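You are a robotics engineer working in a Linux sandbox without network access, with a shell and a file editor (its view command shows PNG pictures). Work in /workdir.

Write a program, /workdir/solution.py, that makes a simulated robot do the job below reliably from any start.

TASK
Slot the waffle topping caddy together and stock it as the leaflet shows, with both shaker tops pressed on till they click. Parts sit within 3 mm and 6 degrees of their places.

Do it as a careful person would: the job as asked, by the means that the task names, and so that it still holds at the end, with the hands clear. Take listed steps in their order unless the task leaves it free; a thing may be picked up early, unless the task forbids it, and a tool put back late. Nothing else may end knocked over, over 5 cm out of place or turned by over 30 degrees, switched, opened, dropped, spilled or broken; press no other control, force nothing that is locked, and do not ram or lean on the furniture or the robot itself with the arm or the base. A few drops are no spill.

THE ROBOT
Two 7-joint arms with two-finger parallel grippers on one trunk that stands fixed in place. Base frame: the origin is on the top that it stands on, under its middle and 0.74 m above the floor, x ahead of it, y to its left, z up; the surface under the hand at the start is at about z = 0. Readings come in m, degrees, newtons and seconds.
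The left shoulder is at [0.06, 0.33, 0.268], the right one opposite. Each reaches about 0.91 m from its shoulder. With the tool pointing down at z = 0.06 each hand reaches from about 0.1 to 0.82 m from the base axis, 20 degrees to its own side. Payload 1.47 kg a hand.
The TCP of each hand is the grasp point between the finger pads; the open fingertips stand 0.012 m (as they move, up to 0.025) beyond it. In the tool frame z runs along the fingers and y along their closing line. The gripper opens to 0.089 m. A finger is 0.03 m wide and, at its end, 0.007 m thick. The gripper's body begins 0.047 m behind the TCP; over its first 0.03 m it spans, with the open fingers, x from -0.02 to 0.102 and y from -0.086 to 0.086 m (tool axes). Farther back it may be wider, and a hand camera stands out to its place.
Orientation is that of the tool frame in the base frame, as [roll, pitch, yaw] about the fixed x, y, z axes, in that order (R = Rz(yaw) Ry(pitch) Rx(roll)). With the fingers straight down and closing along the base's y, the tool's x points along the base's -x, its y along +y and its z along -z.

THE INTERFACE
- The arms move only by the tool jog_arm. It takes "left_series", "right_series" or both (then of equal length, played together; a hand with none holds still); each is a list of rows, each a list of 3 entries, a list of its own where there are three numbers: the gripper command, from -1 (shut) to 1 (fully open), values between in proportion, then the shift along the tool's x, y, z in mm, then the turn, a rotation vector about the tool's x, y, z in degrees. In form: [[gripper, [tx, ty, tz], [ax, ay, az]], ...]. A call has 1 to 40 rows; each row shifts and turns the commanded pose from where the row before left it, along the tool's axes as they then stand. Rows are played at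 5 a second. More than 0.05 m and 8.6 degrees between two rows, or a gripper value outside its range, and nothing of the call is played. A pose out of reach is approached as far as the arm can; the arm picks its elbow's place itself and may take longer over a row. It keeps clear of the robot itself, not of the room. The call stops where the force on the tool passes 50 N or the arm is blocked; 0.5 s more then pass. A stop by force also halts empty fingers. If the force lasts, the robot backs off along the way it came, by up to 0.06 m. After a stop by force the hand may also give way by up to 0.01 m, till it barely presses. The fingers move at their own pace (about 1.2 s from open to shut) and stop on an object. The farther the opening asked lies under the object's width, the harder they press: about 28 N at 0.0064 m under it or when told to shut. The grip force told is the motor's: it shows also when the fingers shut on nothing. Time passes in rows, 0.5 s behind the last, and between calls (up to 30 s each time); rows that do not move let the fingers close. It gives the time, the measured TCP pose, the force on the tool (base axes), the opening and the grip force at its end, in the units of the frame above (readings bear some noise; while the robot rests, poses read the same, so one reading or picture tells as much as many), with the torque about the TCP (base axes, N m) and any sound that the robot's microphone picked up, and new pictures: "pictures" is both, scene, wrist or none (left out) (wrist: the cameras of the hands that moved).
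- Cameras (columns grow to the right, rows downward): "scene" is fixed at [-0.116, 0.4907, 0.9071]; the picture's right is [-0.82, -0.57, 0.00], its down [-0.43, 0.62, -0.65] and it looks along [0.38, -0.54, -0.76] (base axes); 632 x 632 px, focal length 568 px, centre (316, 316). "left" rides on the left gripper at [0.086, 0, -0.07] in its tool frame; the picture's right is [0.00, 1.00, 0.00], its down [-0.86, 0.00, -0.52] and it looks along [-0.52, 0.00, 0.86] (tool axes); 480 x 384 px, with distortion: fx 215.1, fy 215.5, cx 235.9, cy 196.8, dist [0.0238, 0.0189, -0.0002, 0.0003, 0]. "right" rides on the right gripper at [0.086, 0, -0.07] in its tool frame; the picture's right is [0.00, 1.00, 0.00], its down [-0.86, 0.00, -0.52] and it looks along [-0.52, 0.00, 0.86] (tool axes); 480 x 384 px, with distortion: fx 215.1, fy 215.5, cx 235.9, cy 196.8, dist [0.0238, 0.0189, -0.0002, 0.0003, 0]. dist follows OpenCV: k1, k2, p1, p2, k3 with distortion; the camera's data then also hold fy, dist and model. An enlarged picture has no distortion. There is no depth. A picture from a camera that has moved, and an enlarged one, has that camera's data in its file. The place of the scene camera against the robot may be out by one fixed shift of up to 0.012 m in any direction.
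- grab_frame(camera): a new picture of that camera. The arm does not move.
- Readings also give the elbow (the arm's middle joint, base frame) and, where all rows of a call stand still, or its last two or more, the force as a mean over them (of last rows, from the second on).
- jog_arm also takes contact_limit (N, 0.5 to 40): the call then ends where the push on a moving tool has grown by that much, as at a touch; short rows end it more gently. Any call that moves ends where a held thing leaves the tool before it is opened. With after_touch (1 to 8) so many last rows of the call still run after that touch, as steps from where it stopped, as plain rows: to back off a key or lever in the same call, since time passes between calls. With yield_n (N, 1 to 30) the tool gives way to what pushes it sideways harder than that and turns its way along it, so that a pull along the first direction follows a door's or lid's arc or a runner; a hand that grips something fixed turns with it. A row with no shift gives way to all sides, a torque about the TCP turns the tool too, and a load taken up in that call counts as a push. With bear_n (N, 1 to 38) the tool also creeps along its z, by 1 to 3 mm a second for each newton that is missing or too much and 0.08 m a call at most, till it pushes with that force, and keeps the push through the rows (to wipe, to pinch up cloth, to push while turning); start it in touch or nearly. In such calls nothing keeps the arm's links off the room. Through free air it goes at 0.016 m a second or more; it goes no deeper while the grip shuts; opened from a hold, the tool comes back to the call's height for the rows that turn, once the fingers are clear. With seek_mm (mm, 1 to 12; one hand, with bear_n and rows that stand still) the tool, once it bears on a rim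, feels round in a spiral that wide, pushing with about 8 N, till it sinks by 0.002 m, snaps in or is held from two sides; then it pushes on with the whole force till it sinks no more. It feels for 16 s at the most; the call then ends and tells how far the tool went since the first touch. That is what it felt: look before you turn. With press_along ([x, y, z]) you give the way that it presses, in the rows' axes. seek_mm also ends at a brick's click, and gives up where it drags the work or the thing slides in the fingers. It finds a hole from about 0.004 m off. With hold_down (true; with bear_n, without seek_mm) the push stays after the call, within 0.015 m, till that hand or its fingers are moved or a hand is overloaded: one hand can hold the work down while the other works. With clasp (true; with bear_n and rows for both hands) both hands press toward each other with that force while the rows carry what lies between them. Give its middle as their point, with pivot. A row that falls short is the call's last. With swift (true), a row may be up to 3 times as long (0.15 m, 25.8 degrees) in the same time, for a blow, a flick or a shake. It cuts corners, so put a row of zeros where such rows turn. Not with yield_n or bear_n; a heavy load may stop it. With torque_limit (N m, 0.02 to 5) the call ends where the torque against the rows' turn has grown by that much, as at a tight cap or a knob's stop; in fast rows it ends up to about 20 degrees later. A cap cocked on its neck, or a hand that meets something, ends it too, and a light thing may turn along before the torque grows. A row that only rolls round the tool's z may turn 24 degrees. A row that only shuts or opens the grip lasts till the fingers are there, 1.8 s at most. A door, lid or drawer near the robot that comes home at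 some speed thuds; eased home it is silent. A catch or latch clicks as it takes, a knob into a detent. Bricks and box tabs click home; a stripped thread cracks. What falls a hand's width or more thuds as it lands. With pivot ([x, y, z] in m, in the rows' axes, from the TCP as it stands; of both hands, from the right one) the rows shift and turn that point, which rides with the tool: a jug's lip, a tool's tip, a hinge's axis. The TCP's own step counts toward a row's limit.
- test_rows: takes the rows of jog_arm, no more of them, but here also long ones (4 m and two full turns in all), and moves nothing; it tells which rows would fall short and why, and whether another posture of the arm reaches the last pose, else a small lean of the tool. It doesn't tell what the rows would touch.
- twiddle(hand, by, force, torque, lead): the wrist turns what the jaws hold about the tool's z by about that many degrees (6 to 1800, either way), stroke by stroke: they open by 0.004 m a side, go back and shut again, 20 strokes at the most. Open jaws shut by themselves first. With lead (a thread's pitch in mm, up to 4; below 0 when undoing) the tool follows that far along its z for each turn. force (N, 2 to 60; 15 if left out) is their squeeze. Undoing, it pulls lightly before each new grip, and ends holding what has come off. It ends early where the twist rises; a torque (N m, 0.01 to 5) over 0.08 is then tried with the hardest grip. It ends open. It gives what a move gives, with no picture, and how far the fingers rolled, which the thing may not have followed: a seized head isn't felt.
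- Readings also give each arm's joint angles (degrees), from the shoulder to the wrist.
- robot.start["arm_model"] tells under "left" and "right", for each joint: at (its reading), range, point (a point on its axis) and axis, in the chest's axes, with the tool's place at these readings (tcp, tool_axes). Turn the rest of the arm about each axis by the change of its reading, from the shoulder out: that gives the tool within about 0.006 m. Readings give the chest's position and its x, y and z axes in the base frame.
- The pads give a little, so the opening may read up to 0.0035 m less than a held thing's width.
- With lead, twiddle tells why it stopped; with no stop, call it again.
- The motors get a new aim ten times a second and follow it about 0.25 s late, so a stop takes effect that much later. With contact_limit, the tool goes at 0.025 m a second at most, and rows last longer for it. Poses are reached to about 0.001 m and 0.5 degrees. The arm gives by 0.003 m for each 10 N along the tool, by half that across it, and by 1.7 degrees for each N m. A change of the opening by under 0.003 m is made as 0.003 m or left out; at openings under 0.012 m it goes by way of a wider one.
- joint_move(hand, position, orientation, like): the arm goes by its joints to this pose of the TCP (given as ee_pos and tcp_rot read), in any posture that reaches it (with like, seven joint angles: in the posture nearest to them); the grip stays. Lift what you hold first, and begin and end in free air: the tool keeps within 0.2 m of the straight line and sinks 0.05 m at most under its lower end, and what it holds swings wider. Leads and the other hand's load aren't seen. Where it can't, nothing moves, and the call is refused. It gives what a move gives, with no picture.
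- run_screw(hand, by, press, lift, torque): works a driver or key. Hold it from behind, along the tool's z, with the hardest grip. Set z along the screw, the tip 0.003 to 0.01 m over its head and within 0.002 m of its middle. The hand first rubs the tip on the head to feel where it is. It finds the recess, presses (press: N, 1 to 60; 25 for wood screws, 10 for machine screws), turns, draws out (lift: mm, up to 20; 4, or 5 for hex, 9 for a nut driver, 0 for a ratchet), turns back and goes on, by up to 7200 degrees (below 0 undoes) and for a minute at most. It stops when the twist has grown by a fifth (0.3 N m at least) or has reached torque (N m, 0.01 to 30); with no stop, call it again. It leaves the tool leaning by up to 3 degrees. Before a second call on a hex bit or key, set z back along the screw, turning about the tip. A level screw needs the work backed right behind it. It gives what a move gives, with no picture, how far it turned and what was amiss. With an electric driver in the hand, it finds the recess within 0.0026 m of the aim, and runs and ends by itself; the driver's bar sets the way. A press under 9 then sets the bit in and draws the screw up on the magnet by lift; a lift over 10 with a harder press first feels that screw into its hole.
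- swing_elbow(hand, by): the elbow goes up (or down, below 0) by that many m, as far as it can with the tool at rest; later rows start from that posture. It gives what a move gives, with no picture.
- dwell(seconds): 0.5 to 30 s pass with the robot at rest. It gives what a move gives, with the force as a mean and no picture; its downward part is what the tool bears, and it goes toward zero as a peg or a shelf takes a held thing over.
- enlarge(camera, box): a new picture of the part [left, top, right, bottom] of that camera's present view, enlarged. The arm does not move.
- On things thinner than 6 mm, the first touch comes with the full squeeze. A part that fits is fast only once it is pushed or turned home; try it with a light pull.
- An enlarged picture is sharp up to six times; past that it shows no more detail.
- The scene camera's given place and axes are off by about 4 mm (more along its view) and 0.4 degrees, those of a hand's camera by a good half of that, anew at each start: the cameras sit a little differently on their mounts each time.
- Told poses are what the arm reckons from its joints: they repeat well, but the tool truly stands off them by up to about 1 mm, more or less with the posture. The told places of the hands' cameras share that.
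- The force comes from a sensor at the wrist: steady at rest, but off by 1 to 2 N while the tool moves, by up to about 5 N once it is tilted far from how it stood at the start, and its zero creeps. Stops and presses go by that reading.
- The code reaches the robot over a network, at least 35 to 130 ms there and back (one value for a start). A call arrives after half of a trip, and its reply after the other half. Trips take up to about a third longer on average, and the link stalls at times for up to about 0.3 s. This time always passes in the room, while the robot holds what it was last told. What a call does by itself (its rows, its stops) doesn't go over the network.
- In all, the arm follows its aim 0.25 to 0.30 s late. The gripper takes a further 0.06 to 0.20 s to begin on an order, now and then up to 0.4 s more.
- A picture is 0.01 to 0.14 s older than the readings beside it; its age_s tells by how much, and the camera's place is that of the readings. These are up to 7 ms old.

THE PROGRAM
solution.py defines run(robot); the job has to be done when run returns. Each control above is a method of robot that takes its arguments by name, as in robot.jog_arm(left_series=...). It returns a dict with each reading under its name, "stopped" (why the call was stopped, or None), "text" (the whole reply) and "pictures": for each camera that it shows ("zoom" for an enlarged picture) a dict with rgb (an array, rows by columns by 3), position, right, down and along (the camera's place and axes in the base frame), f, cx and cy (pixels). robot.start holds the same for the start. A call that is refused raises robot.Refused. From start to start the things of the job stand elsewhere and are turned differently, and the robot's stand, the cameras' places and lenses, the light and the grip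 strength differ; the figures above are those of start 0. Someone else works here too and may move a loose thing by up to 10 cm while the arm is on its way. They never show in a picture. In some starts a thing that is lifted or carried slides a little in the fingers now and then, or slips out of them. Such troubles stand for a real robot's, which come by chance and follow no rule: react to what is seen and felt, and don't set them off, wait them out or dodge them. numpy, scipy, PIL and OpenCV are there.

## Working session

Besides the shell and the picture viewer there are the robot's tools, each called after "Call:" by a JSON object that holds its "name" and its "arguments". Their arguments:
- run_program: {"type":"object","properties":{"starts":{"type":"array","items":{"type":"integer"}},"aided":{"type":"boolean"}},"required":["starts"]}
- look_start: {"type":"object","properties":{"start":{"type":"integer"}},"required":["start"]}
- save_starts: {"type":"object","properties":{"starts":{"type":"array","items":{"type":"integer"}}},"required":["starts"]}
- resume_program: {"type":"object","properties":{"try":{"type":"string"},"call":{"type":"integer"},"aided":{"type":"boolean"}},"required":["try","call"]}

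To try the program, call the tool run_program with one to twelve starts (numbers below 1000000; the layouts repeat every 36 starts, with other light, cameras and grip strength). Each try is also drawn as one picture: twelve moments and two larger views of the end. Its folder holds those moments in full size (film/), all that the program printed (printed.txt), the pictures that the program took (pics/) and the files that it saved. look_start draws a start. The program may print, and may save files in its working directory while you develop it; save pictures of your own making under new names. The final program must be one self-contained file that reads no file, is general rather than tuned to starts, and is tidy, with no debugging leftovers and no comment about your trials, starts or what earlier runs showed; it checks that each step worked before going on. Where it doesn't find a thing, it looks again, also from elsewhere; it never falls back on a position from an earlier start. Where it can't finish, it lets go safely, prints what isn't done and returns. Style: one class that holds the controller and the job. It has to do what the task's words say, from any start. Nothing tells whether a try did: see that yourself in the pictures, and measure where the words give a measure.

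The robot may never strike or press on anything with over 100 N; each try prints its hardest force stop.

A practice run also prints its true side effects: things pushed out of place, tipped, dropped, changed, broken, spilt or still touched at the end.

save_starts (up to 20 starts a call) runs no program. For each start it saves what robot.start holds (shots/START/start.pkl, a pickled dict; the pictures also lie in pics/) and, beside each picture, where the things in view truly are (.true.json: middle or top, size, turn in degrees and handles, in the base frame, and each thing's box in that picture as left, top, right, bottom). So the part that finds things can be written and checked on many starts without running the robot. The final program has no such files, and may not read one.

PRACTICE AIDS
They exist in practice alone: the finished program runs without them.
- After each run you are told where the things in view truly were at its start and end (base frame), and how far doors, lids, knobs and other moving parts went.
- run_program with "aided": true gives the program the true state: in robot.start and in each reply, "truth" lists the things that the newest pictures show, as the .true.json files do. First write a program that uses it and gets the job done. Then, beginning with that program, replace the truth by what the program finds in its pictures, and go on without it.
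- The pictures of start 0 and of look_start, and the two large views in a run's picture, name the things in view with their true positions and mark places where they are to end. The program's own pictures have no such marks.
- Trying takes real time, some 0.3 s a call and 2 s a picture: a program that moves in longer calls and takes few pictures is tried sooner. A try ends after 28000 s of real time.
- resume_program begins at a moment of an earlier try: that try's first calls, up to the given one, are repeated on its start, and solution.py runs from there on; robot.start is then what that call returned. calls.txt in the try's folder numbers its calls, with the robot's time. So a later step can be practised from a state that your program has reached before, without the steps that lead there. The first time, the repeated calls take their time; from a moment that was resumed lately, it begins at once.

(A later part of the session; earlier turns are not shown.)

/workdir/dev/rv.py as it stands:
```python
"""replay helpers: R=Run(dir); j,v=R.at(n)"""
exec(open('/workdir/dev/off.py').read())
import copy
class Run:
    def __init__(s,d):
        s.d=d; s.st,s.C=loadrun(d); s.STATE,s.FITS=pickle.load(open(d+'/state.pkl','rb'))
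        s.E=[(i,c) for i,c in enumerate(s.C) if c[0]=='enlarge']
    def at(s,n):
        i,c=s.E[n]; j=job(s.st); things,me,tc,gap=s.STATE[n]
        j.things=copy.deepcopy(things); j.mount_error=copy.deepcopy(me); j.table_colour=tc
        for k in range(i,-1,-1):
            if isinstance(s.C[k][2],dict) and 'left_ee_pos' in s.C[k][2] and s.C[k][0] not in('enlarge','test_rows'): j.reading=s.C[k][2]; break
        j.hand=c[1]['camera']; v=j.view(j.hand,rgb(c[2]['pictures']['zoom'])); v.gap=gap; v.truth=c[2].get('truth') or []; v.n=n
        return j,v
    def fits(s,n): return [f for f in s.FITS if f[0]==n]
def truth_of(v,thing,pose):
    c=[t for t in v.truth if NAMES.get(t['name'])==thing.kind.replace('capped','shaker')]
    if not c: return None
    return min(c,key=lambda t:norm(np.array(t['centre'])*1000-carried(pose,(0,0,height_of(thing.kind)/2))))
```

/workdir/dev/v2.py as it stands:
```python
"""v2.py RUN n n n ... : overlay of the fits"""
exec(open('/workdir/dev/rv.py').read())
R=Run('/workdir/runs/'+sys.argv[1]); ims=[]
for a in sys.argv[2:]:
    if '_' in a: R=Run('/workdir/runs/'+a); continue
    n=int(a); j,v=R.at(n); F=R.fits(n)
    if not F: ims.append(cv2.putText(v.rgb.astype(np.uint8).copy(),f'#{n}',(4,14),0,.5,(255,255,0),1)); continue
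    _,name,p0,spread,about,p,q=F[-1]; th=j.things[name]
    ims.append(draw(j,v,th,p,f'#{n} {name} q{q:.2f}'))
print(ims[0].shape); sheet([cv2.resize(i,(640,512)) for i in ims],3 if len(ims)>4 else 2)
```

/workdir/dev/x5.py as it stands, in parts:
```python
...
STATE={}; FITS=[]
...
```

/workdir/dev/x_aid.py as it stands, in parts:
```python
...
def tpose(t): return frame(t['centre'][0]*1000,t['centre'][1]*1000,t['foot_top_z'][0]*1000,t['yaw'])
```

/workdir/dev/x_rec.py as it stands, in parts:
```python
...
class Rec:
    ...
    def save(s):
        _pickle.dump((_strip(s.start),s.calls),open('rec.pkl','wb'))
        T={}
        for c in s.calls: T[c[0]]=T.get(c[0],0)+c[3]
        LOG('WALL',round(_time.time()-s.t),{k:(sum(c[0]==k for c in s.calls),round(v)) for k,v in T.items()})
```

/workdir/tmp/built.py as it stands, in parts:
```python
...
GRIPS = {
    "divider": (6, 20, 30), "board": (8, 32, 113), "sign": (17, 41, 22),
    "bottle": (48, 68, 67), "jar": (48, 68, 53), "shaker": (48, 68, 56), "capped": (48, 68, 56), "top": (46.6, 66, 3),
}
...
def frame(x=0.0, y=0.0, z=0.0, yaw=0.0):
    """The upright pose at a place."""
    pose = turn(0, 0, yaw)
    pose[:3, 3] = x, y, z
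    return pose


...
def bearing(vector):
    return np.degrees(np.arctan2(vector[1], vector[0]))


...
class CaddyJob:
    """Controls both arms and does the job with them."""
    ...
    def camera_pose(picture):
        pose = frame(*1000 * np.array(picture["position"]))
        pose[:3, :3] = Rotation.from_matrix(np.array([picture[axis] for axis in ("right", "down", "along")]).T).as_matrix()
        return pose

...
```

Call:
{"name": "run_program", "arguments": {"starts": [41,45,58,70,48,49,50,52,54,55,56,59], "aided": true}}

```text
start 41: the program ran to its end; ended at 791 s after 593 calls; force stops 0; side effects: none; picture: runs/023_start41/film.png
truly, at the start (base frame, m): cross divider middle [0.434, 0.118, 0.028], turned -46.0 degrees; cross divider middle [0.473, 0.156, 0.028], turned -46.0 degrees; handle board middle [0.512, 0.195, 0.072], turned -46.0 degrees; cinnamon shaker middle [0.19, -0.487, 0.043], turned -89.0 degrees; strawberry sauce bottle middle [0.498, -0.467, 0.065], turned 25.0 degrees; caramel sauce bottle middle [0.448, -0.065, 0.065], turned 5.0 degrees; sprinkles jar middle [0.269, -0.404, 0.044], turned 77.0 degrees; blueberry jar middle [0.498, -0.227, 0.044], turned -84.0 degrees; shaker top middle [0.41, -0.248, 0.009], turned -46.0 degrees; shaker top middle [0.322, -0.3, 0.009], turned 91.0 degrees; divider rest middle [0.473, 0.156, 0.011], turned -46.0 degrees; caddy base middle [0.31, -0.103, 0.024], turned -85.0 degrees; leaflet middle [0.668, -0.351, 0.133], turned -85.0 degrees
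truly, at the end (base frame, m): cross divider middle [0.306, -0.071, 0.031], turned -175.0 degrees; cross divider middle [0.312, -0.137, 0.031], turned 6.0 degrees; handle board middle [0.365, 0.038, 0.031], turned -34.0 degrees; toppings sign middle [0.112, -0.071, 0.022], turned -46.0 degrees; cinnamon shaker middle [0.19, -0.487, 0.043], turned -89.0 degrees; strawberry sauce bottle middle [0.498, -0.467, 0.065], turned 25.0 degrees; caramel sauce bottle middle [0.448, -0.065, 0.065], turned 5.0 degrees; sprinkles jar middle [0.269, -0.404, 0.044], turned 77.0 degrees; blueberry jar middle [0.498, -0.227, 0.044], turned -84.0 degrees; shaker top middle [0.41, -0.248, 0.009], turned -46.0 degrees; shaker top middle [0.322, -0.3, 0.009], turned 91.0 degrees
Stopped, as all attempts with the board failed. Not done: board, blueberry jar, strawberry bottle, caramel bottle, sprinkles jar, sugar shaker, cinnamon shaker, first shaker top, second shaker top, sign.

start 45: the program ran to its end; ended at 847 s after 556 calls; force stops 0; side effects: none; picture: runs/023_start45/film.png
truly, at the start (base frame, m): cross divider middle [0.288, 0.217, 0.028], turned -58.0 degrees; cross divider middle [0.335, 0.246, 0.028], turned -58.0 degrees; handle board middle [0.382, 0.275, 0.072], turned -58.0 degrees; toppings sign middle [0.17, 0.204, 0.022], turned -132.0 degrees; sugar shaker middle [0.353, -0.226, 0.043], turned -26.0 degrees; cinnamon shaker middle [0.369, 0.086, 0.043], turned -175.0 degrees; strawberry sauce bottle middle [0.349, -0.457, 0.065], turned 73.0 degrees; caramel sauce bottle middle [0.444, -0.211, 0.065], turned 39.0 degrees; sprinkles jar middle [0.474, 0.01, 0.044], turned -29.0 degrees; blueberry jar middle [0.26, -0.154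, 0.044], turned 106.0 degrees; shaker top middle [0.391, -0.042, 0.009], turned -17.0 degrees; shaker top middle [0.087, -0.213, 0.009], turned 30.0 degrees; leaflet middle [0.61, -0.255, 0.133], turned -85.0 degrees; divider rest middle [0.335, 0.246, 0.011], turned -58.0 degrees; caddy base middle [0.26, 0.015, 0.024], turned -86.0 degrees
truly, at the end (base frame, m): cross divider middle [0.257, 0.047, 0.031], turned 5.0 degrees; cross divider middle [0.263, -0.018, 0.031], turned 5.0 degrees; handle board middle [0.26, 0.014, 0.075], turned -85.0 degrees; toppings sign middle [0.26, 0.015, 0.15], turned -86.0 degrees; sugar shaker middle [0.225, 0.078, 0.051], turned 143.0 degrees; cinnamon shaker middle [0.234, -0.054, 0.051], turned 10.0 degrees; strawberry sauce bottle middle [0.286, 0.082, 0.073], turned 107.0 degrees; caramel sauce bottle middle [0.297, -0.048, 0.073], turned -17.0 degrees; sprinkles jar middle [0.23, 0.013, 0.052], turned 65.0 degrees; blueberry jar middle [0.292, 0.016, 0.052], turned -160.0 degrees; shaker top middle [0.225, 0.078, 0.092], turned 93.0 degrees; shaker top middle [0.234, -0.054, 0.092], turned -160.0 degrees

start 58: the program ran to its end; ended at 877 s after 594 calls; force stops 0; side effects: none; picture: runs/023_start58/film.png
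truly, at the start (base frame, m): cross divider middle [0.179, 0.352, 0.028], turned -87.0 degrees; cross divider middle [0.234, 0.355, 0.028], turned -87.0 degrees; handle board middle [0.289, 0.357, 0.072], turned -87.0 degrees; sugar shaker middle [0.397, -0.156, 0.043], turned -81.0 degrees; cinnamon shaker middle [0.386, 0.011, 0.043], turned 79.0 degrees; strawberry sauce bottle middle [0.261, -0.304, 0.065], turned 146.0 degrees; caramel sauce bottle middle [0.312, -0.381, 0.065], turned -14.0 degrees; sprinkles jar middle [0.343, -0.08, 0.044], turned -54.0 degrees; blueberry jar middle [0.473, 0.078, 0.044], turned -10.0 degrees; shaker top middle [0.329, -0.206, 0.009], turned 145.0 degrees; shaker top middle [0.121, 0.006, 0.009], turned -9.0 degrees; leaflet middle [0.621, -0.179, 0.133], turned -83.0 degrees; caddy base middle [0.257, 0.062, 0.024], turned -83.0 degrees; divider rest middle [0.234, 0.355, 0.011], turned -87.0 degrees; scrap tray middle [0.302, 0.636, 0.015], turned -83.0 degrees
truly, at the end (base frame, m): cross divider middle [0.254, 0.094, 0.031], turned 6.0 degrees; cross divider middle [0.261, 0.029, 0.031], turned 7.0 degrees; handle board middle [0.258, 0.061, 0.075], turned 97.0 degrees; toppings sign middle [0.258, 0.062, 0.15], turned 96.0 degrees; sugar shaker middle [0.218, 0.124, 0.051], turned 75.0 degrees; cinnamon shaker middle [0.232, -0.005, 0.051], turned -95.0 degrees; strawberry sauce bottle middle [0.282, 0.131, 0.073], turned 167.0 degrees; caramel sauce bottle middle [0.297, 0.001, 0.073], turned 8.0 degrees; sprinkles jar middle [0.227, 0.058, 0.052], turned -152.0 degrees; blueberry jar middle [0.289, 0.065, 0.052], turned -94.0 degrees; shaker top middle [0.232, -0.005, 0.092], turned -59.0 degrees; shaker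 top middle [0.218, 0.124, 0.092], turned -167.0 degrees

start 70: the program ran to its end; ended at 753 s after 542 calls; force stops 0; side effects: none; picture: runs/023_start70/film.png
truly, at the start (base frame, m): cross divider middle [0.232, -0.169, 0.028], turned -119.0 degrees; handle board middle [0.28, -0.195, 0.072], turned -119.0 degrees; toppings sign middle [0.167, -0.457, 0.022], turned -27.0 degrees; sugar shaker middle [0.391, -0.591, 0.043], turned 44.0 degrees; cinnamon shaker middle [0.504, -0.348, 0.043], turned -159.0 degrees; strawberry sauce bottle middle [0.477, -0.428, 0.065], turned -70.0 degrees; caramel sauce bottle middle [0.189, -0.551, 0.065], turned -114.0 degrees; sprinkles jar middle [0.441, -0.846, 0.044], turned 93.0 degrees; blueberry jar middle [0.411, -0.674, 0.044], turned 48.0 degrees; shaker top middle [0.192, -0.38, 0.009], turned -10.0 degrees; shaker top middle [0.269, -0.687, 0.009], turned -128.0 degrees; scrap tray middle [0.38, 0.158, 0.015], turned -86.0 degrees; divider rest middle [0.232, -0.169, 0.011], turned -119.0 degrees
truly, at the end (base frame, m): cross divider middle [0.31, -0.38, 0.031], turned -176.0 degrees; cross divider middle [0.314, -0.446, 0.031], turned -176.0 degrees; handle board middle [0.311, -0.413, 0.075], turned 94.0 degrees; toppings sign middle [0.312, -0.414, 0.15], turned 94.0 degrees; sugar shaker middle [0.276, -0.351, 0.051], turned -74.0 degrees; cinnamon shaker middle [0.286, -0.48, 0.051], turned 21.0 degrees; strawberry sauce bottle middle [0.339, -0.346, 0.073], turned -111.0 degrees; caramel sauce bottle middle [0.348, -0.476, 0.073], turned 15.0 degrees; sprinkles jar middle [0.28, -0.415, 0.052], turned -28.0 degrees; blueberry jar middle [0.343, -0.411, 0.052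], turned 127.0 degrees; shaker top middle [0.286, -0.48, 0.092], turned -157.0 degrees; shaker top middle [0.276, -0.351, 0.092], turned 83.0 degrees

start 48: the program ran to its end; ended at 811 s after 576 calls; force stops 0; side effects: none; picture: runs/023_start48/film.png
truly, at the start (base frame, m): handle board middle [0.309, 0.344, 0.072], turned -117.0 degrees; toppings sign middle [0.415, 0.263, 0.022], turned -103.0 degrees; sugar shaker middle [0.318, -0.356, 0.043], turned -32.0 degrees; cinnamon shaker middle [0.14, -0.203, 0.043], turned 45.0 degrees; strawberry sauce bottle middle [0.394, -0.258, 0.065], turned 86.0 degrees; caramel sauce bottle middle [0.269, -0.187, 0.065], turned -180.0 degrees; sprinkles jar middle [0.239, -0.114, 0.044], turned 150.0 degrees; blueberry jar middle [0.427, 0.062, 0.044], turned 130.0 degrees; shaker top middle [0.371, -0.115, 0.009], turned -128.0 degrees; shaker top middle [0.143, 0.045, 0.009], turned 42.0 degrees; leaflet middle [0.601, -0.188, 0.133], turned -96.0 degrees; caddy base middle [0.294, 0.063, 0.024], turned -90.0 degrees; scrap tray middle [0.402, 0.629, 0.015], turned -90.0 degrees; divider rest middle [0.26, 0.369, 0.011], turned -117.0 degrees
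truly, at the end (base frame, m): cross divider middle [0.294, 0.095, 0.031], turned 0.0 degrees; cross divider middle [0.26, 0.369, 0.028], turned -117.0 degrees; handle board middle [0.309, 0.344, 0.072], turned -117.0 degrees; toppings sign middle [0.415, 0.263, 0.022], turned -103.0 degrees; sugar shaker middle [0.318, -0.356, 0.043], turned -32.0 degrees; cinnamon shaker middle [0.14, -0.203, 0.043], turned 45.0 degrees; strawberry sauce bottle middle [0.394, -0.258, 0.065], turned 86.0 degrees; caramel sauce bottle middle [0.269, -0.187, 0.065], turned -180.0 degrees; sprinkles jar middle [0.239, -0.114, 0.044], turned 150.0 degrees; blueberry jar middle [0.427, 0.062, 0.044], turned 130.0 degrees; shaker top middle [0.371, -0.115, 0.009], turned -128.0 degrees; shaker top middle [0.143, 0.045, 0.009], turned 42.0 degrees
Stopped, as all attempts with the first divider failed. Not done: first divider, second divider, board, blueberry jar, strawberry bottle, caramel bottle, sprinkles jar, sugar shaker, cinnamon shaker, first shaker top, second shaker top, sign.

start 49: the program ran to its end; ended at 832 s after 595 calls; force stops 0; side effects: none; picture: runs/023_start49/film.png
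truly, at the start (base frame, m): cross divider middle [0.251, 0.159, 0.028], turned -82.0 degrees; cross divider middle [0.305, 0.167, 0.028], turned -82.0 degrees; handle board middle [0.36, 0.174, 0.072], turned -82.0 degrees; toppings sign middle [0.111, -0.029, 0.022], turned -86.0 degrees; sugar shaker middle [0.232, -0.443, 0.043], turned 107.0 degrees; cinnamon shaker middle [0.335, -0.321, 0.043], turned 68.0 degrees; strawberry sauce bottle middle [0.414, -0.332, 0.065], turned -83.0 degrees; caramel sauce bottle middle [0.421, -0.079, 0.065], turned 174.0 degrees; sprinkles jar middle [0.069, -0.488, 0.044], turned 104.0 degrees; blueberry jar middle [0.422, -0.462, 0.044], turned 136.0 degrees; shaker top middle [0.087, -0.141, 0.009], turned 179.0 degrees; shaker top middle [0.435, -0.19, 0.009], turned -27.0 degrees; caddy base middle [0.268, -0.141, 0.024], turned -93.0 degrees; leaflet middle [0.587, -0.438, 0.133], turned -93.0 degrees; divider rest middle [0.305, 0.167, 0.011], turned -82.0 degrees
truly, at the end (base frame, m): cross divider middle [0.27, -0.109, 0.031], turned -3.0 degrees; cross divider middle [0.267, -0.174, 0.031], turned -3.0 degrees; handle board middle [0.268, -0.142, 0.075], turned -93.0 degrees; toppings sign middle [0.268, -0.141, 0.15], turned -93.0 degrees; sugar shaker middle [0.239, -0.074, 0.051], turned -31.0 degrees; cinnamon shaker middle [0.233, -0.204, 0.051], turned -39.0 degrees; strawberry sauce bottle middle [0.303, -0.077, 0.073], turned -85.0 degrees; caramel sauce bottle middle [0.296, -0.208, 0.073], turned 156.0 degrees; sprinkles jar middle [0.236, -0.14, 0.052], turned 10.0 degrees; blueberry jar middle [0.299, -0.143, 0.052], turned -167.0 degrees; shaker top middle [0.233, -0.204, 0.092], turned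 71.0 degrees; shaker top middle [0.239, -0.074, 0.092], turned 105.0 degrees

start 50: the program ran to its end; ended at 827 s after 568 calls; force stops 0; side effects: none; picture: runs/023_start50/film.png
truly, at the start (base frame, m): cross divider middle [0.318, 0.31, 0.028], turned -105.0 degrees; cross divider middle [0.371, 0.296, 0.028], turned -105.0 degrees; handle board middle [0.424, 0.281, 0.072], turned -105.0 degrees; toppings sign middle [0.129, 0.033, 0.022], turned 9.0 degrees; sugar shaker middle [0.321, -0.217, 0.043], turned 16.0 degrees; cinnamon shaker middle [0.392, -0.032, 0.043], turned 62.0 degrees; strawberry sauce bottle middle [0.275, -0.138, 0.065], turned -83.0 degrees; caramel sauce bottle middle [0.403, -0.155, 0.065], turned -48.0 degrees; sprinkles jar middle [0.415, -0.365, 0.044], turned -42.0 degrees; blueberry jar middle [0.2, -0.316, 0.044], turned 112.0 degrees; shaker top middle [0.08, -0.168, 0.009], turned 73.0 degrees; shaker top middle [0.212, -0.214, 0.009], turned 124.0 degrees; divider rest middle [0.371, 0.296, 0.011], turned -105.0 degrees; caddy base middle [0.26, 0.01, 0.024], turned -92.0 degrees; leaflet middle [0.582, -0.282, 0.133], turned -92.0 degrees
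truly, at the end (base frame, m): cross divider middle [0.261, 0.042, 0.031], turned 178.0 degrees; cross divider middle [0.259, -0.024, 0.031], turned 178.0 degrees; handle board middle [0.26, 0.009, 0.075], turned 88.0 degrees; toppings sign middle [0.26, 0.01, 0.15], turned 88.0 degrees; sugar shaker middle [0.232, 0.075, 0.051], turned 179.0 degrees; cinnamon shaker middle [0.226, -0.055, 0.051], turned -135.0 degrees; strawberry sauce bottle middle [0.293, 0.074, 0.073], turned 6.0 degrees; caramel sauce bottle middle [0.288, -0.057, 0.073], turned 55.0 degrees; sprinkles jar middle [0.229, 0.011, 0.052], turned -165.0 degrees; blueberry jar middle [0.292, 0.009, 0.052], turned 65.0 degrees; shaker top middle [0.226, -0.055, 0.092], turned -34.0 degrees; shaker top middle [0.232, 0.075, 0.092], turned 32.0 degrees

start 52: the program ran to its end; ended at 881 s after 616 calls; force stops 0; side effects: none; picture: runs/023_start52/film.png
truly, at the start (base frame, m): cross divider middle [0.297, 0.326, 0.028], turned -94.0 degrees; cross divider middle [0.351, 0.322, 0.028], turned -94.0 degrees; handle board middle [0.406, 0.318, 0.072], turned -94.0 degrees; toppings sign middle [0.158, 0.222, 0.022], turned 120.0 degrees; sugar shaker middle [0.431, 0.038, 0.043], turned 148.0 degrees; cinnamon shaker middle [0.487, 0.133, 0.043], turned -58.0 degrees; strawberry sauce bottle middle [0.257, -0.119, 0.065], turned 5.0 degrees; caramel sauce bottle middle [0.405, -0.118, 0.065], turned 3.0 degrees; sprinkles jar middle [0.234, -0.215, 0.044], turned -82.0 degrees; blueberry jar middle [0.322, -0.274, 0.044], turned 45.0 degrees; shaker top middle [0.44, -0.261, 0.009], turned -165.0 degrees; shaker top middle [0.189, 0.083, 0.009], turned -13.0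 degrees; leaflet middle [0.637, -0.214, 0.133], turned -90.0 degrees; divider rest middle [0.351, 0.322, 0.011], turned -94.0 degrees; caddy base middle [0.306, 0.069, 0.024], turned -90.0 degrees; scrap tray middle [0.421, 0.633, 0.015], turned -90.0 degrees
truly, at the end (base frame, m): cross divider middle [0.307, 0.102, 0.031], turned 179.0 degrees; cross divider middle [0.307, 0.036, 0.031], turned 179.0 degrees; handle board middle [0.307, 0.068, 0.075], turned 89.0 degrees; toppings sign middle [0.307, 0.07, 0.15], turned -91.0 degrees; sugar shaker middle [0.276, 0.135, 0.051], turned -34.0 degrees; cinnamon shaker middle [0.276, 0.006, 0.051], turned 78.0 degrees; strawberry sauce bottle middle [0.339, 0.135, 0.073], turned -42.0 degrees; caramel sauce bottle middle [0.337, 0.004, 0.073], turned 47.0 degrees; sprinkles jar middle [0.274, 0.07, 0.052], turned -170.0 degrees; blueberry jar middle [0.339, 0.069, 0.052], turned 59.0 degrees; shaker top middle [0.276, 0.006, 0.092], turned -2.0 degrees; shaker top middle [0.276, 0.135, 0.092], turned -15.0 degrees

start 54: the program ran to its end; ended at 893 s after 603 calls; force stops 0; side effects: none; picture: runs/023_start54/film.png
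truly, at the start (base frame, m): cross divider middle [0.227, 0.249, 0.028], turned -95.0 degrees; cross divider middle [0.282, 0.243, 0.028], turned -95.0 degrees; handle board middle [0.337, 0.238, 0.072], turned -95.0 degrees; toppings sign middle [0.17, 0.076, 0.022], turned 109.0 degrees; sugar shaker middle [0.38, -0.406, 0.043], turned -60.0 degrees; cinnamon shaker middle [0.196, -0.409, 0.043], turned 151.0 degrees; strawberry sauce bottle middle [0.476, -0.27, 0.065], turned 179.0 degrees; caramel sauce bottle middle [0.112, -0.243, 0.065], turned -72.0 degrees; sprinkles jar middle [0.348, -0.207, 0.044], turned 158.0 degrees; blueberry jar middle [0.45, -0.185, 0.044], turned -117.0 degrees; shaker top middle [0.416, -0.03, 0.009], turned 3.0 degrees; shaker top middle [0.198, -0.167, 0.009], turned 159.0 degrees; leaflet middle [0.652, -0.325, 0.133], turned -88.0 degrees; divider rest middle [0.282, 0.243, 0.011], turned -95.0 degrees; caddy base middle [0.307, -0.059, 0.024], turned -88.0 degrees
truly, at the end (base frame, m): cross divider middle [0.306, -0.026, 0.031], turned -177.0 degrees; cross divider middle [0.309, -0.091, 0.031], turned -178.0 degrees; handle board middle [0.308, -0.059, 0.075], turned -88.0 degrees; toppings sign middle [0.308, -0.06, 0.15], turned 93.0 degrees; sugar shaker middle [0.272, 0.006, 0.051], turned 138.0 degrees; cinnamon shaker middle [0.279, -0.125, 0.051], turned 3.0 degrees; strawberry sauce bottle middle [0.335, 0.006, 0.073], turned 125.0 degrees; caramel sauce bottle middle [0.341, -0.123, 0.073], turned -128.0 degrees; sprinkles jar middle [0.277, -0.06, 0.052], turned 71.0 degrees; blueberry jar middle [0.34, -0.058, 0.052], turned -175.0 degrees; shaker top middle [0.272, 0.006, 0.092], turned 127.0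 degrees; shaker top middle [0.279, -0.125, 0.092], turned 41.0 degrees

start 55: the program ran to its end; ended at 762 s after 549 calls; force stops 0; side effects: none; picture: runs/023_start55/film.png
truly, at the start (base frame, m): cross divider middle [0.334, 0.395, 0.028], turned -123.0 degrees; cross divider middle [0.38, 0.365, 0.028], turned -123.0 degrees; handle board middle [0.426, 0.336, 0.072], turned -123.0 degrees; toppings sign middle [0.223, 0.332, 0.022], turned 118.0 degrees; sugar shaker middle [0.475, 0.092, 0.043], turned 93.0 degrees; cinnamon shaker middle [0.251, -0.129, 0.043], turned -129.0 degrees; strawberry sauce bottle middle [0.218, -0.296, 0.065], turned 53.0 degrees; caramel sauce bottle middle [0.395, -0.116, 0.065], turned -68.0 degrees; sprinkles jar middle [0.379, -0.236, 0.044], turned 88.0 degrees; blueberry jar middle [0.483, -0.109, 0.044], turned 24.0 degrees; shaker top middle [0.201, 0.217, 0.009], turned -163.0 degrees; shaker top middle [0.147, 0.032, 0.009], turned -39.0 degrees; leaflet middle [0.631, -0.224, 0.133], turned -90.0 degrees; divider rest middle [0.38, 0.365, 0.011], turned -123.0 degrees; caddy base middle [0.297, 0.056, 0.024], turned -90.0 degrees
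truly, at the end (base frame, m): cross divider middle [0.298, 0.089, 0.031], turned 180.0 degrees; cross divider middle [0.298, 0.023, 0.031], turned 180.0 degrees; handle board middle [0.297, 0.056, 0.075], turned 90.0 degrees; toppings sign middle [0.223, 0.332, 0.022], turned 118.0 degrees; sugar shaker middle [0.269, 0.12, 0.051], turned -102.0 degrees; cinnamon shaker middle [0.267, -0.009, 0.051], turned 124.0 degrees; strawberry sauce bottle middle [0.329, 0.121, 0.073], turned 10.0 degrees; caramel sauce bottle middle [0.328, -0.009, 0.073], turned -11.0 degrees; sprinkles jar middle [0.267, 0.056, 0.052], turned -107.0 degrees; blueberry jar middle [0.329, 0.056, 0.052], turned 69.0 degrees; shaker top middle [0.201, 0.217, 0.009], turned -163.0 degrees; shaker top middle [0.269, 0.12, 0.092], turned 51.0 degrees; caddy base middle [0.297, 0.056, 0.024], turned -90.0 degrees
CRASH KeyError('capped')

start 56: the program ran to its end; ended at 853 s after 586 calls; force stops 0; side effects: none; picture: runs/023_start56/film.png
truly, at the start (base frame, m): cross divider middle [0.313, 0.3, 0.028], turned -82.0 degrees; cross divider middle [0.367, 0.308, 0.028], turned -82.0 degrees; handle board middle [0.422, 0.316, 0.072], turned -82.0 degrees; toppings sign middle [0.122, 0.159, 0.022], turned -147.0 degrees; sugar shaker middle [0.402, -0.179, 0.043], turned -127.0 degrees; cinnamon shaker middle [0.245, -0.302, 0.043], turned 88.0 degrees; strawberry sauce bottle middle [0.27, -0.155, 0.065], turned 119.0 degrees; caramel sauce bottle middle [0.472, 0.019, 0.065], turned 145.0 degrees; sprinkles jar middle [0.257, -0.42, 0.044], turned 163.0 degrees; blueberry jar middle [0.377, -0.296, 0.044], turned -40.0 degrees; shaker top middle [0.171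, -0.019, 0.009], turned -170.0 degrees; shaker top middle [0.132, 0.055, 0.009], turned 82.0 degrees; divider rest middle [0.367, 0.308, 0.011], turned -82.0 degrees; caddy base middle [0.289, 0.033, 0.024], turned -91.0 degrees; leaflet middle [0.618, -0.253, 0.133], turned -91.0 degrees
truly, at the end (base frame, m): cross divider middle [0.291, 0.066, 0.031], turned -1.0 degrees; cross divider middle [0.29, 0.001, 0.031], turned -1.0 degrees; handle board middle [0.29, 0.033, 0.075], turned -91.0 degrees; toppings sign middle [0.29, 0.033, 0.15], turned -91.0 degrees; sugar shaker middle [0.26, 0.099, 0.051], turned -8.0 degrees; cinnamon shaker middle [0.259, -0.031, 0.051], turned -107.0 degrees; strawberry sauce bottle middle [0.323, 0.098, 0.073], turned 73.0 degrees; caramel sauce bottle middle [0.321, -0.032, 0.073], turned 39.0 degrees; sprinkles jar middle [0.259, 0.034, 0.052], turned 42.0 degrees; blueberry jar middle [0.322, 0.033, 0.052], turned -71.0 degrees; shaker top middle [0.26, 0.099, 0.092], turned 133.0 degrees; shaker top middle [0.259, -0.031, 0.092], turned -160.0 degrees

start 59: the program ran to its end; ended at 898 s after 643 calls; force stops 0; side effects: none; picture: runs/023_start59/film.png
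truly, at the start (base frame, m): cross divider middle [0.317, 0.365, 0.028], turned -76.0 degrees; cross divider middle [0.37, 0.378, 0.028], turned -76.0 degrees; handle board middle [0.424, 0.392, 0.072], turned -76.0 degrees; toppings sign middle [0.148, 0.035, 0.022], turned 179.0 degrees; sugar shaker middle [0.307, -0.099, 0.043], turned 103.0 degrees; cinnamon shaker middle [0.484, 0.207, 0.043], turned 118.0 degrees; strawberry sauce bottle middle [0.398, -0.106, 0.065], turned -75.0 degrees; caramel sauce bottle middle [0.181, -0.287, 0.065], turned 119.0 degrees; sprinkles jar middle [0.085, -0.081, 0.044], turned 52.0 degrees; blueberry jar middle [0.272, -0.291, 0.044], turned 38.0 degrees; shaker top middle [0.338, -0.38, 0.009], turned 170.0 degrees; shaker top middle [0.472, -0.154, 0.009], turned 6.0 degrees; leaflet middle [0.638, -0.171, 0.133], turned -81.0 degrees; divider rest middle [0.37, 0.378, 0.011], turned -76.0 degrees; caddy base middle [0.296, 0.074, 0.024], turned -85.0 degrees
truly, at the end (base frame, m): cross divider middle [0.293, 0.107, 0.031], turned 5.0 degrees; cross divider middle [0.299, 0.042, 0.031], turned 5.0 degrees; handle board middle [0.296, 0.074, 0.075], turned -85.0 degrees; toppings sign middle [0.296, 0.074, 0.15], turned 95.0 degrees; sugar shaker middle [0.259, 0.136, 0.051], turned 18.0 degrees; cinnamon shaker middle [0.271, 0.007, 0.051], turned -41.0 degrees; strawberry sauce bottle middle [0.32, 0.142, 0.073], turned -55.0 degrees; caramel sauce bottle middle [0.332, 0.012, 0.073], turned 95.0 degrees; sprinkles jar middle [0.264, 0.071, 0.052], turned -64.0 degrees; blueberry jar middle [0.329, 0.078, 0.052], turned 60.0 degrees; shaker top middle [0.271, 0.007, 0.092], turned 10.0 degrees; shaker top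 middle [0.259, 0.136, 0.092], turned -48.0 degrees
```

```bash
cd /workdir; python dev/sm.py 023 | grep -v "can't be found" | awk '!(/SEARCH/)' | sed -E 's/ z[0-9]+//g; s/cros [^|]*\| //g; s/\| shak.*//' | cut -c1-170
```

```text
== 023_start41 done 2 taps 0 787 s ['993']
   285 TROUBLE the board slipped out of the left hand
   PRINT Stopped, as all attempts with the board failed. Not done: board, blueberry jar, strawberry bottle, caramel bottle, sprinkles
== 023_start45 done 14 taps 0 838 s ['1165']
   hand 0.0,0.0 | topp -1.0,0.1 | suga -1.3,0.8 | cinn 1.0,0.6 | stra -1.0,-0.6 | cara -0.6,1.3 | spri -1.1,1.3 | blue 0.2,0.8 
== 023_start48 done 0 taps 0 806 s ['985']
   248 TROUBLE the first divider isn't in its place
   PRINT Stopped, as all attempts with the first divider failed. Not done: first divider, second divider, board, blueberry jar, straw
== 023_start49 done 14 taps 0 823 s ['1151']
   682 TROUBLE the sugar shaker isn't in its place
   hand 1.0,0.1 | topp 0.0,0.0 | suga -0.4,-1.2 | cinn -0.3,-0.4 | stra -0.7,0.3 | cara 0.4,0.2 | spri 0.7,-0.7 | blue 0.4,-0.2 
== 023_start50 done 14 taps 0 819 s ['1139']
   hand 1.0,0.0 | topp 0.0,0.0 | suga 1.0,1.0 | cinn 1.1,-0.4 | stra -0.1,-0.6 | cara 1.0,-1.0 | spri 0.1,0.3 | blue -0.1,0.7 
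== 023_start52 done 14 taps 2 872 s ['1208']
   546 TROUBLE the sprinkles jar isn't in its place
   hand 1.0,0.0 | topp -1.0,-0.0 | suga -0.4,-0.8 | cinn -1.5,1.4 | stra -1.5,-0.5 | cara -0.5,-0.2 | spri -0.4,-1.7 | blue -0.6,0.7 
== 023_start54 done 14 taps 0 884 s ['1232']
   424 TROUBLE the strawberry bottle isn't in its place
   hand 0.0,0.0 | topp 1.0,-0.0 | suga -1.2,-2.4!! | cinn -0.1,0.0 | stra 1.0,-2.0 | cara 0.1,-0.6 | spri -0.1,0.3 | blue 0.1,0.7 
== 023_start55 done 10 taps 0 748 s ['1056']
   716 TROUBLE the sugar shaker isn't in its place
   745 TROUBLE the sugar shaker slipped out of the left hand
   KeyError: 'capped'
== 023_start56 done 14 taps 4 844 s ['1181']
   hand 0.0,0.0 | topp 0.0,0.0 | suga -0.5,0.2 | cinn -0.5,1.4 | stra -0.6,0.6 | cara -0.6,0.8 | spri -0.5,0.3 | blue -0.6,0.7 
== 023_start58 done 14 taps 0 869 s ['1192']
   191 FREE first divider
   hand 1.0,-0.1 | topp 0.0,0.0 | suga -0.8,-2.0 | cinn -1.1,-1.6 | stra -1.1,-0.2 | cara -0.3,1.1 | spri 0.7,0.1 | blue 0.3,-0.2 
== 023_start59 done 14 taps 0 890 s ['1227']
   379 TROUBLE the blueberry jar isn't in its place
   531 TROUBLE the caramel bottle isn't in its place
   hand 0.0,0.0 | topp 0.0,0.0 | suga 0.0,-0.2 | cinn -0.4,0.6 | stra -0.6,-1.5 | cara -0.1,-0.8 | spri 0.2,-0.8 | blue -1.1,1.9 
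== 023_start70 done 14 taps 0 745 s ['1086']
   111 CAL left False [0.0, 0.0, 0.0] [0.0, 0.0, 0.0]
   111 FREE second shaker top
   hand 0.0,0.0 | topp 1.1,0.9 | suga 0.7,0.7 | cinn 0.1,1.7 | stra 0.1,1.3 | cara 0.4,1.2 | spri -0.2,0.2 | blue 0.2,0.8 
```

```bash
cd /workdir && grep -B9 -m1 -A1 TROUBLE runs/023_start48/log.txt | cut -c1-160; echo; grep -B9 -m1 TROUBLE runs/023_start55/log.txt | cut -c1-160;  echo; grep -B5 -m1 slipped runs/023_start41/log.txt | cut -c1-200
```

```text
230  #49 l held first divider q0.84 d [0.1, 0.2, -3.7] [-0.0, 1.1, -0.1] err [-0.5, -0.2, -2.1] -0.2
230  #50 l see base q0.71 d [0.1, -0.4, 0.0] [0.0, 0.0, -0.1] err [0.6, 0.6, -0.2] -0.2
240   lower 8.5 3 free foot 43.5
243   lower 31.5 8 free foot 11.9
244   lower 7.9 5 STOP after 2.0 foot 10.0
244   MISS first divider [-0.6, 0.3, 2.0] [-0.1, 0.3, -0.1]
248  #51 l see base q0.73 d [-0.3, -0.1, 0.0] [0.0, 0.0, -0.0] err [0.6, 0.9, -0.2] -0.3
248  #52 l see first divider q0.21 d [3.8, 0.5, 0.0] [0.0, 0.0, -0.4] err [4.1, 0.9, -1.4] -0.7
PRINT Trying again, as the first divider isn't in its place.
248 TROUBLE RuntimeError: the first divider isn't in its place
251 SEARCH first divider

710   move {'bear_n': 33} ['heard: snap'] [-3.4, -7.0, 32.8] 125.5 
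714 DONE first shaker top
714 OBLIQUE
714  #132 r see base q0.61 d [-1.8, -0.0, 0.0] [0.0, 0.0, -0.1] err [-0.8, -0.1, 0.0] -0.2
714  #133 r see sugar shaker q1.00 d [-0.1, -2.2, 0.0] [0.0, 0.0, -0.0] err [-0.7, 0.1, 0.0]
714 ABOVE
716  #134 r see base q0.76 d [-0.3, 0.3, 0.0] [0.0, 0.0, 0.0] err [-0.9, 0.3, -0.2] -0.2
716  #135 r see sugar shaker q1.00 d [0.1, -2.2, 0.0] [0.0, 0.0, 0.0] err [-0.5, 0.5, -0.1]
PRINT Trying again, as the sugar shaker isn't in its place.
716 TROUBLE RuntimeError: the sugar shaker isn't in its place

271 CHOOSE board ('left', 1.7, 0, 'lean', 0) [512.0, 192.0]
271  #59 l see board q0.92 d [-1.4, 2.3, 0.0] [0.0, 0.0, -0.8] err [0.5, -0.1, -0.0] -0.3
273  #60 l see board q0.89 d [-0.0, -0.0, 0.0] [0.0, 0.0, -0.0] err [0.5, -0.1, 0.0] -0.3
282   LOW True [33, 33, 33, 33, 33, 33, 33, 33, 28, 60, 60, 66, 66, 66, 66, 66, 66, 66, 66, 66, 66, 66]
285   move {} [] [-0.8, 0.0, 0.2] 185.7 stopped in row 11 (left hand): the held thing left the tool; the commanded pose is now the measured one
PRINT Trying again, as the board slipped out of the left hand.
```

```bash
cd /workdir && python dev/v2.py 023_start48 52 023_start45 52 && grep -A22 -m1 TROUBLE runs/023_start55/log.txt | cut -c1-160; python - <<'E'
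from PIL import Image
import glob
print(sorted(glob.glob('/workdir/runs/023_start41/film/*')))
im=Image.open('/workdir/runs/023_start41/film.png').crop((120,600,520,1000)).resize((640,640)); im2=Image.open('/workdir/runs/023_start55/film.png').crop((120,600,520,1000)).resize((640,640))
a=Image.open('/workdir/tmp/a.png'); o=Image.new('RGB',(1280,1152)); o.paste(a,(0,0)); o.paste(im,(0,512)); o.paste(im2,(640,512)); o.save('/workdir/tmp/a.png')
E
```

```text
(384, 480, 3)
716 TROUBLE RuntimeError: the sugar shaker isn't in its place
732 CHOOSE sugar shaker ('left', 10.5, 0, 'lean', 0) [267.0, 123.0]
732  #136 l see sugar shaker q1.00 d [-0.2, -0.1, 0.0] [0.0, 0.0, 0.0] err [-0.9, 0.3, 0.0]
734  #137 l see sugar shaker q1.00 d [0.1, 0.1, 0.0] [0.0, 0.0, 0.0] err [-0.8, 0.2, 0.0]
742  #138 l held sugar shaker q1.00 d [-0.6, 0.3, -0.0] [0.0, 0.2, -0.0] err [-1.2, -0.1, 0.0]
745   move {} [] [-0.1, 0.2, 0.5] 145.5 stopped in row 4 (left hand): the held thing left the tool; the commanded pose is now the measured one
PRINT Trying again, as the sugar shaker slipped out of the left hand.
745 TROUBLE RuntimeError: the sugar shaker slipped out of the left hand
748 SEARCH sugar shaker
Traceback (most recent call last):
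  File "solution.py", line 1493, in run
    try: j.work()
         ~~~~~~^^
  File "solution.py", line 1393, in work
    self.attempt(self.things[TOPS[name]], self.fit)
    ~~~~~~~~~~~~^^^^^^^^^^^^^^^^^^^^^^^^^^^^^^^^^^^
  File "solution.py", line 1375, in attempt
    self.search(thing)
    ~~~~~~~~~~~^^^^^^^
  File "solution.py", line 1472, in search
    def search(self,thing): self.L('SEARCH',thing.name); super().search(thing)
                                                         ~~~~~~~~~~~~~~^^^^^^^
  File "solution.py", line 1041, in search
['/workdir/runs/023_start41/film/00_0s.png', '/workdir/runs/023_start41/film/01_29s.png', '/workdir/runs/023_start41/film/02_70s.png', '/workdir/runs/023_start41/film/03_101s.png', '/workdir/runs/023_start41/film/04_151s.png', '/workdir/runs/023_start41/film/05_190s.png', '/workdir/runs/023_start41/film/06_262s.png', '/workdir/runs/023_start41/film/07_326s.png', '/workdir/runs/023_start41/film/08_452s.png', '/workdir/runs/023_start41/film/09_561s.png', '/workdir/runs/023_start41/film/10_728s.png', '/workdir/runs/023_start41/film/11_791s.png']
```

View /workdir/tmp/a.png

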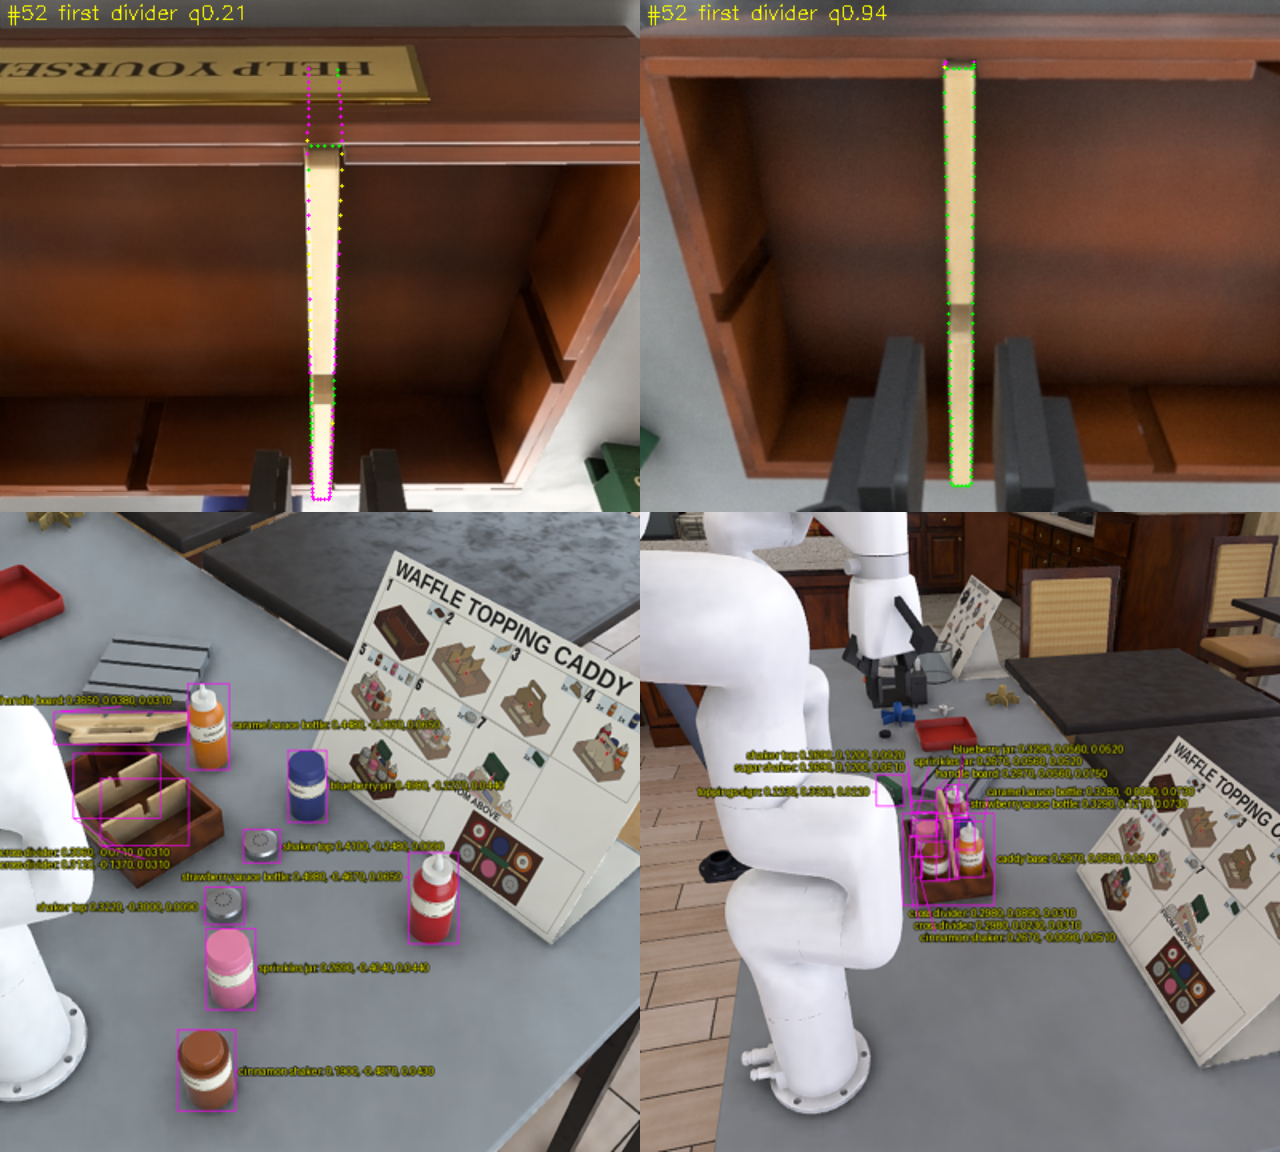

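```bash
cd /workdir && cat > dev/t10.py <<'E'
exec(open('/workdir/dev/rv.py').read())
import collections
D=collections.defaultdict(list); H=collections.defaultdict(list); B=[]; S=collections.defaultdict(list)
def tr(R,f):
    v=types.SimpleNamespace(truth=R.E[f[0]][1][2].get('truth') or []); th=R.STATE[f[0]][0][f[1]]; t=truth_of(v,th,f[5])
    cam=CaddyJob.camera_pose(R.E[f[0]][1][2]['pictures']['zoom']); ax=frame(yaw=bearing(-cam[:,1]))[:3,:3]
    return th,((f[5][:3,3]-tpose(t)[:3,3])@ax if t else np.full(3,np.nan)),ax
for d in sorted(glob.glob('/workdir/runs/'+sys.argv[1]+'_*')):
    R=Run(d); F=R.FITS; P=[(a,b) for a,b in zip(F,F[1:]) if a[1]=='base' and a[3][0]==4 and b[3][0]==5 and b[6]>.3]
    for (a,b),(c,e) in zip(P,P[1:]):
        if b[1]==e[1] and c[0]==b[0]+1:
            th,eb,ax=tr(R,b); D[th.kind].append([*(eb-tr(R,a)[1])[:2],*(tr(R,e)[1]-tr(R,c)[1])[:2],*((b[5]-b[2])[:3,3]@ax-(e[5]-e[2])[:3,3]@ax)[:2],*((e[5]-e[2])[:3,3]@ax)[:2],b[6],e[6]])
    for f in F:
        if f[4]: th,e,_=tr(R,f); H[(d[-11:],f[1],th.kind)].append(e)
        elif f[1]=='base' and f[3][0]==5: B.append(tr(R,f)[1])
        elif f[3][0]==10 and f[3][2]==0 and f[6]>.3: th,e,_=tr(R,f); S[th.kind].append([*e,f[6]])
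for k,v in D.items(): v=np.array(v); print(k,len(v),*[f'| {n} {np.nanmean(v[:,i:i+2],0)} sd {np.nanstd(v[:,i:i+2],0)}' for n,i in(('obl',0),('abv',2),('diff',4),('offset',6))],'qmin',v[:,8:].min(0))
for kind in GRIPS:
    v=np.array([np.mean(x,0) for k,x in H.items() if k[2]==kind]); s=np.array(S[kind]); print('held',kind,len(v),np.nanmean(v,0),np.nanstd(v,0),' standing',np.nanmean(s,0),np.nanstd(s,0))
print('base',np.nanmean(B,0),np.nanstd(B,0))
E
python dev/t10.py 023
```

```text
jar 22 | obl [-0.09  0.04] sd [0.45 0.34] | abv [0.23 0.04] sd [0.46 0.29] | diff [-0.32  0.01] sd [0.17 0.21] | offset [ 0.54 -0.05] sd [0.81 0.5 ] qmin [0.37 0.52]
bottle 22 | obl [ 0.15 -0.04] sd [0.54 0.4 ] | abv [-0.07  0.  ] sd [0.48 0.44] | diff [ 0.2  -0.02] sd [0.2  0.15] | offset [ 0.1  -0.01] sd [0.83 0.52] qmin [0.44 0.61]
shaker 20 | obl [-0.27 -0.08] sd [0.43 0.45] | abv [-0.03  0.05] sd [0.43 0.44] | diff [-0.24 -0.14] sd [0.13 0.16] | offset [ 0.36 -0.13] sd [0.64 0.4 ] qmin [0.52 0.64]
capped 20 | obl [-0.39  0.06] sd [0.53 0.47] | abv [-0.05  0.15] sd [0.5  0.53] | diff [-0.33 -0.1 ] sd [0.13 0.14] | offset [ 0.17 -0.3 ] sd [0.84 0.87] qmin [1. 1.]
sign 9 | obl [ 0.04 -0.05] sd [0.46 0.41] | abv [-0.41 -0.15] sd [0.43 0.51] | diff [0.45 0.09] sd [0.39 0.3 ] | offset [ 0.04 -0.06] sd [0.36 0.6 ] qmin [0.66 0.73]
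held divider 23 [-0.38  0.02  0.66] [0.38 0.38 0.95]  standing [-0.16  0.13  0.    0.89] [0.7  0.34 0.   0.09]
held board 10 [-0.43  0.49  0.2 ] [0.48 0.4  0.28]  standing [ 0.02 -0.07  0.01  0.89] [0.36 0.34 0.03 0.06]
held sign 9 [-0.33  0.1   0.39] [0.36 0.53 1.29]  standing [ 0.09 -0.2   0.    0.68] [0.55 0.38 0.   0.06]
held bottle 20 [-2.31 -0.08 -1.95] [0.5  0.38 0.49]  standing [ 0.23  0.17 -0.    0.45] [0.59 0.49 0.   0.03]
held jar 20 [-1.    0.08  0.67] [0.47 0.24 0.3 ]  standing [-0.26  0.19 -0.    0.46] [0.4  0.44 0.   0.02]
held shaker 20 [-1.65  0.15 -1.03] [0.43 0.28 0.23]  standing [-0.39  0.16  0.    0.62] [0.32 0.41 0.   0.06]
held capped 2 [-1.09  0.3   0.05] [0.28 0.   0.09]  standing [-0.95  0.04 -0.    1.  ] [0.12 0.31 0.   0.  ]
held top 19 [-0.99  0.02 -0.48] [0.29 0.26 0.22]  standing [-0.41  0.    0.    1.  ] [0.39 0.49 0.   0.  ]
base [-0.02 -0.01  0.  ] [0.53 0.48 0.  ]
```

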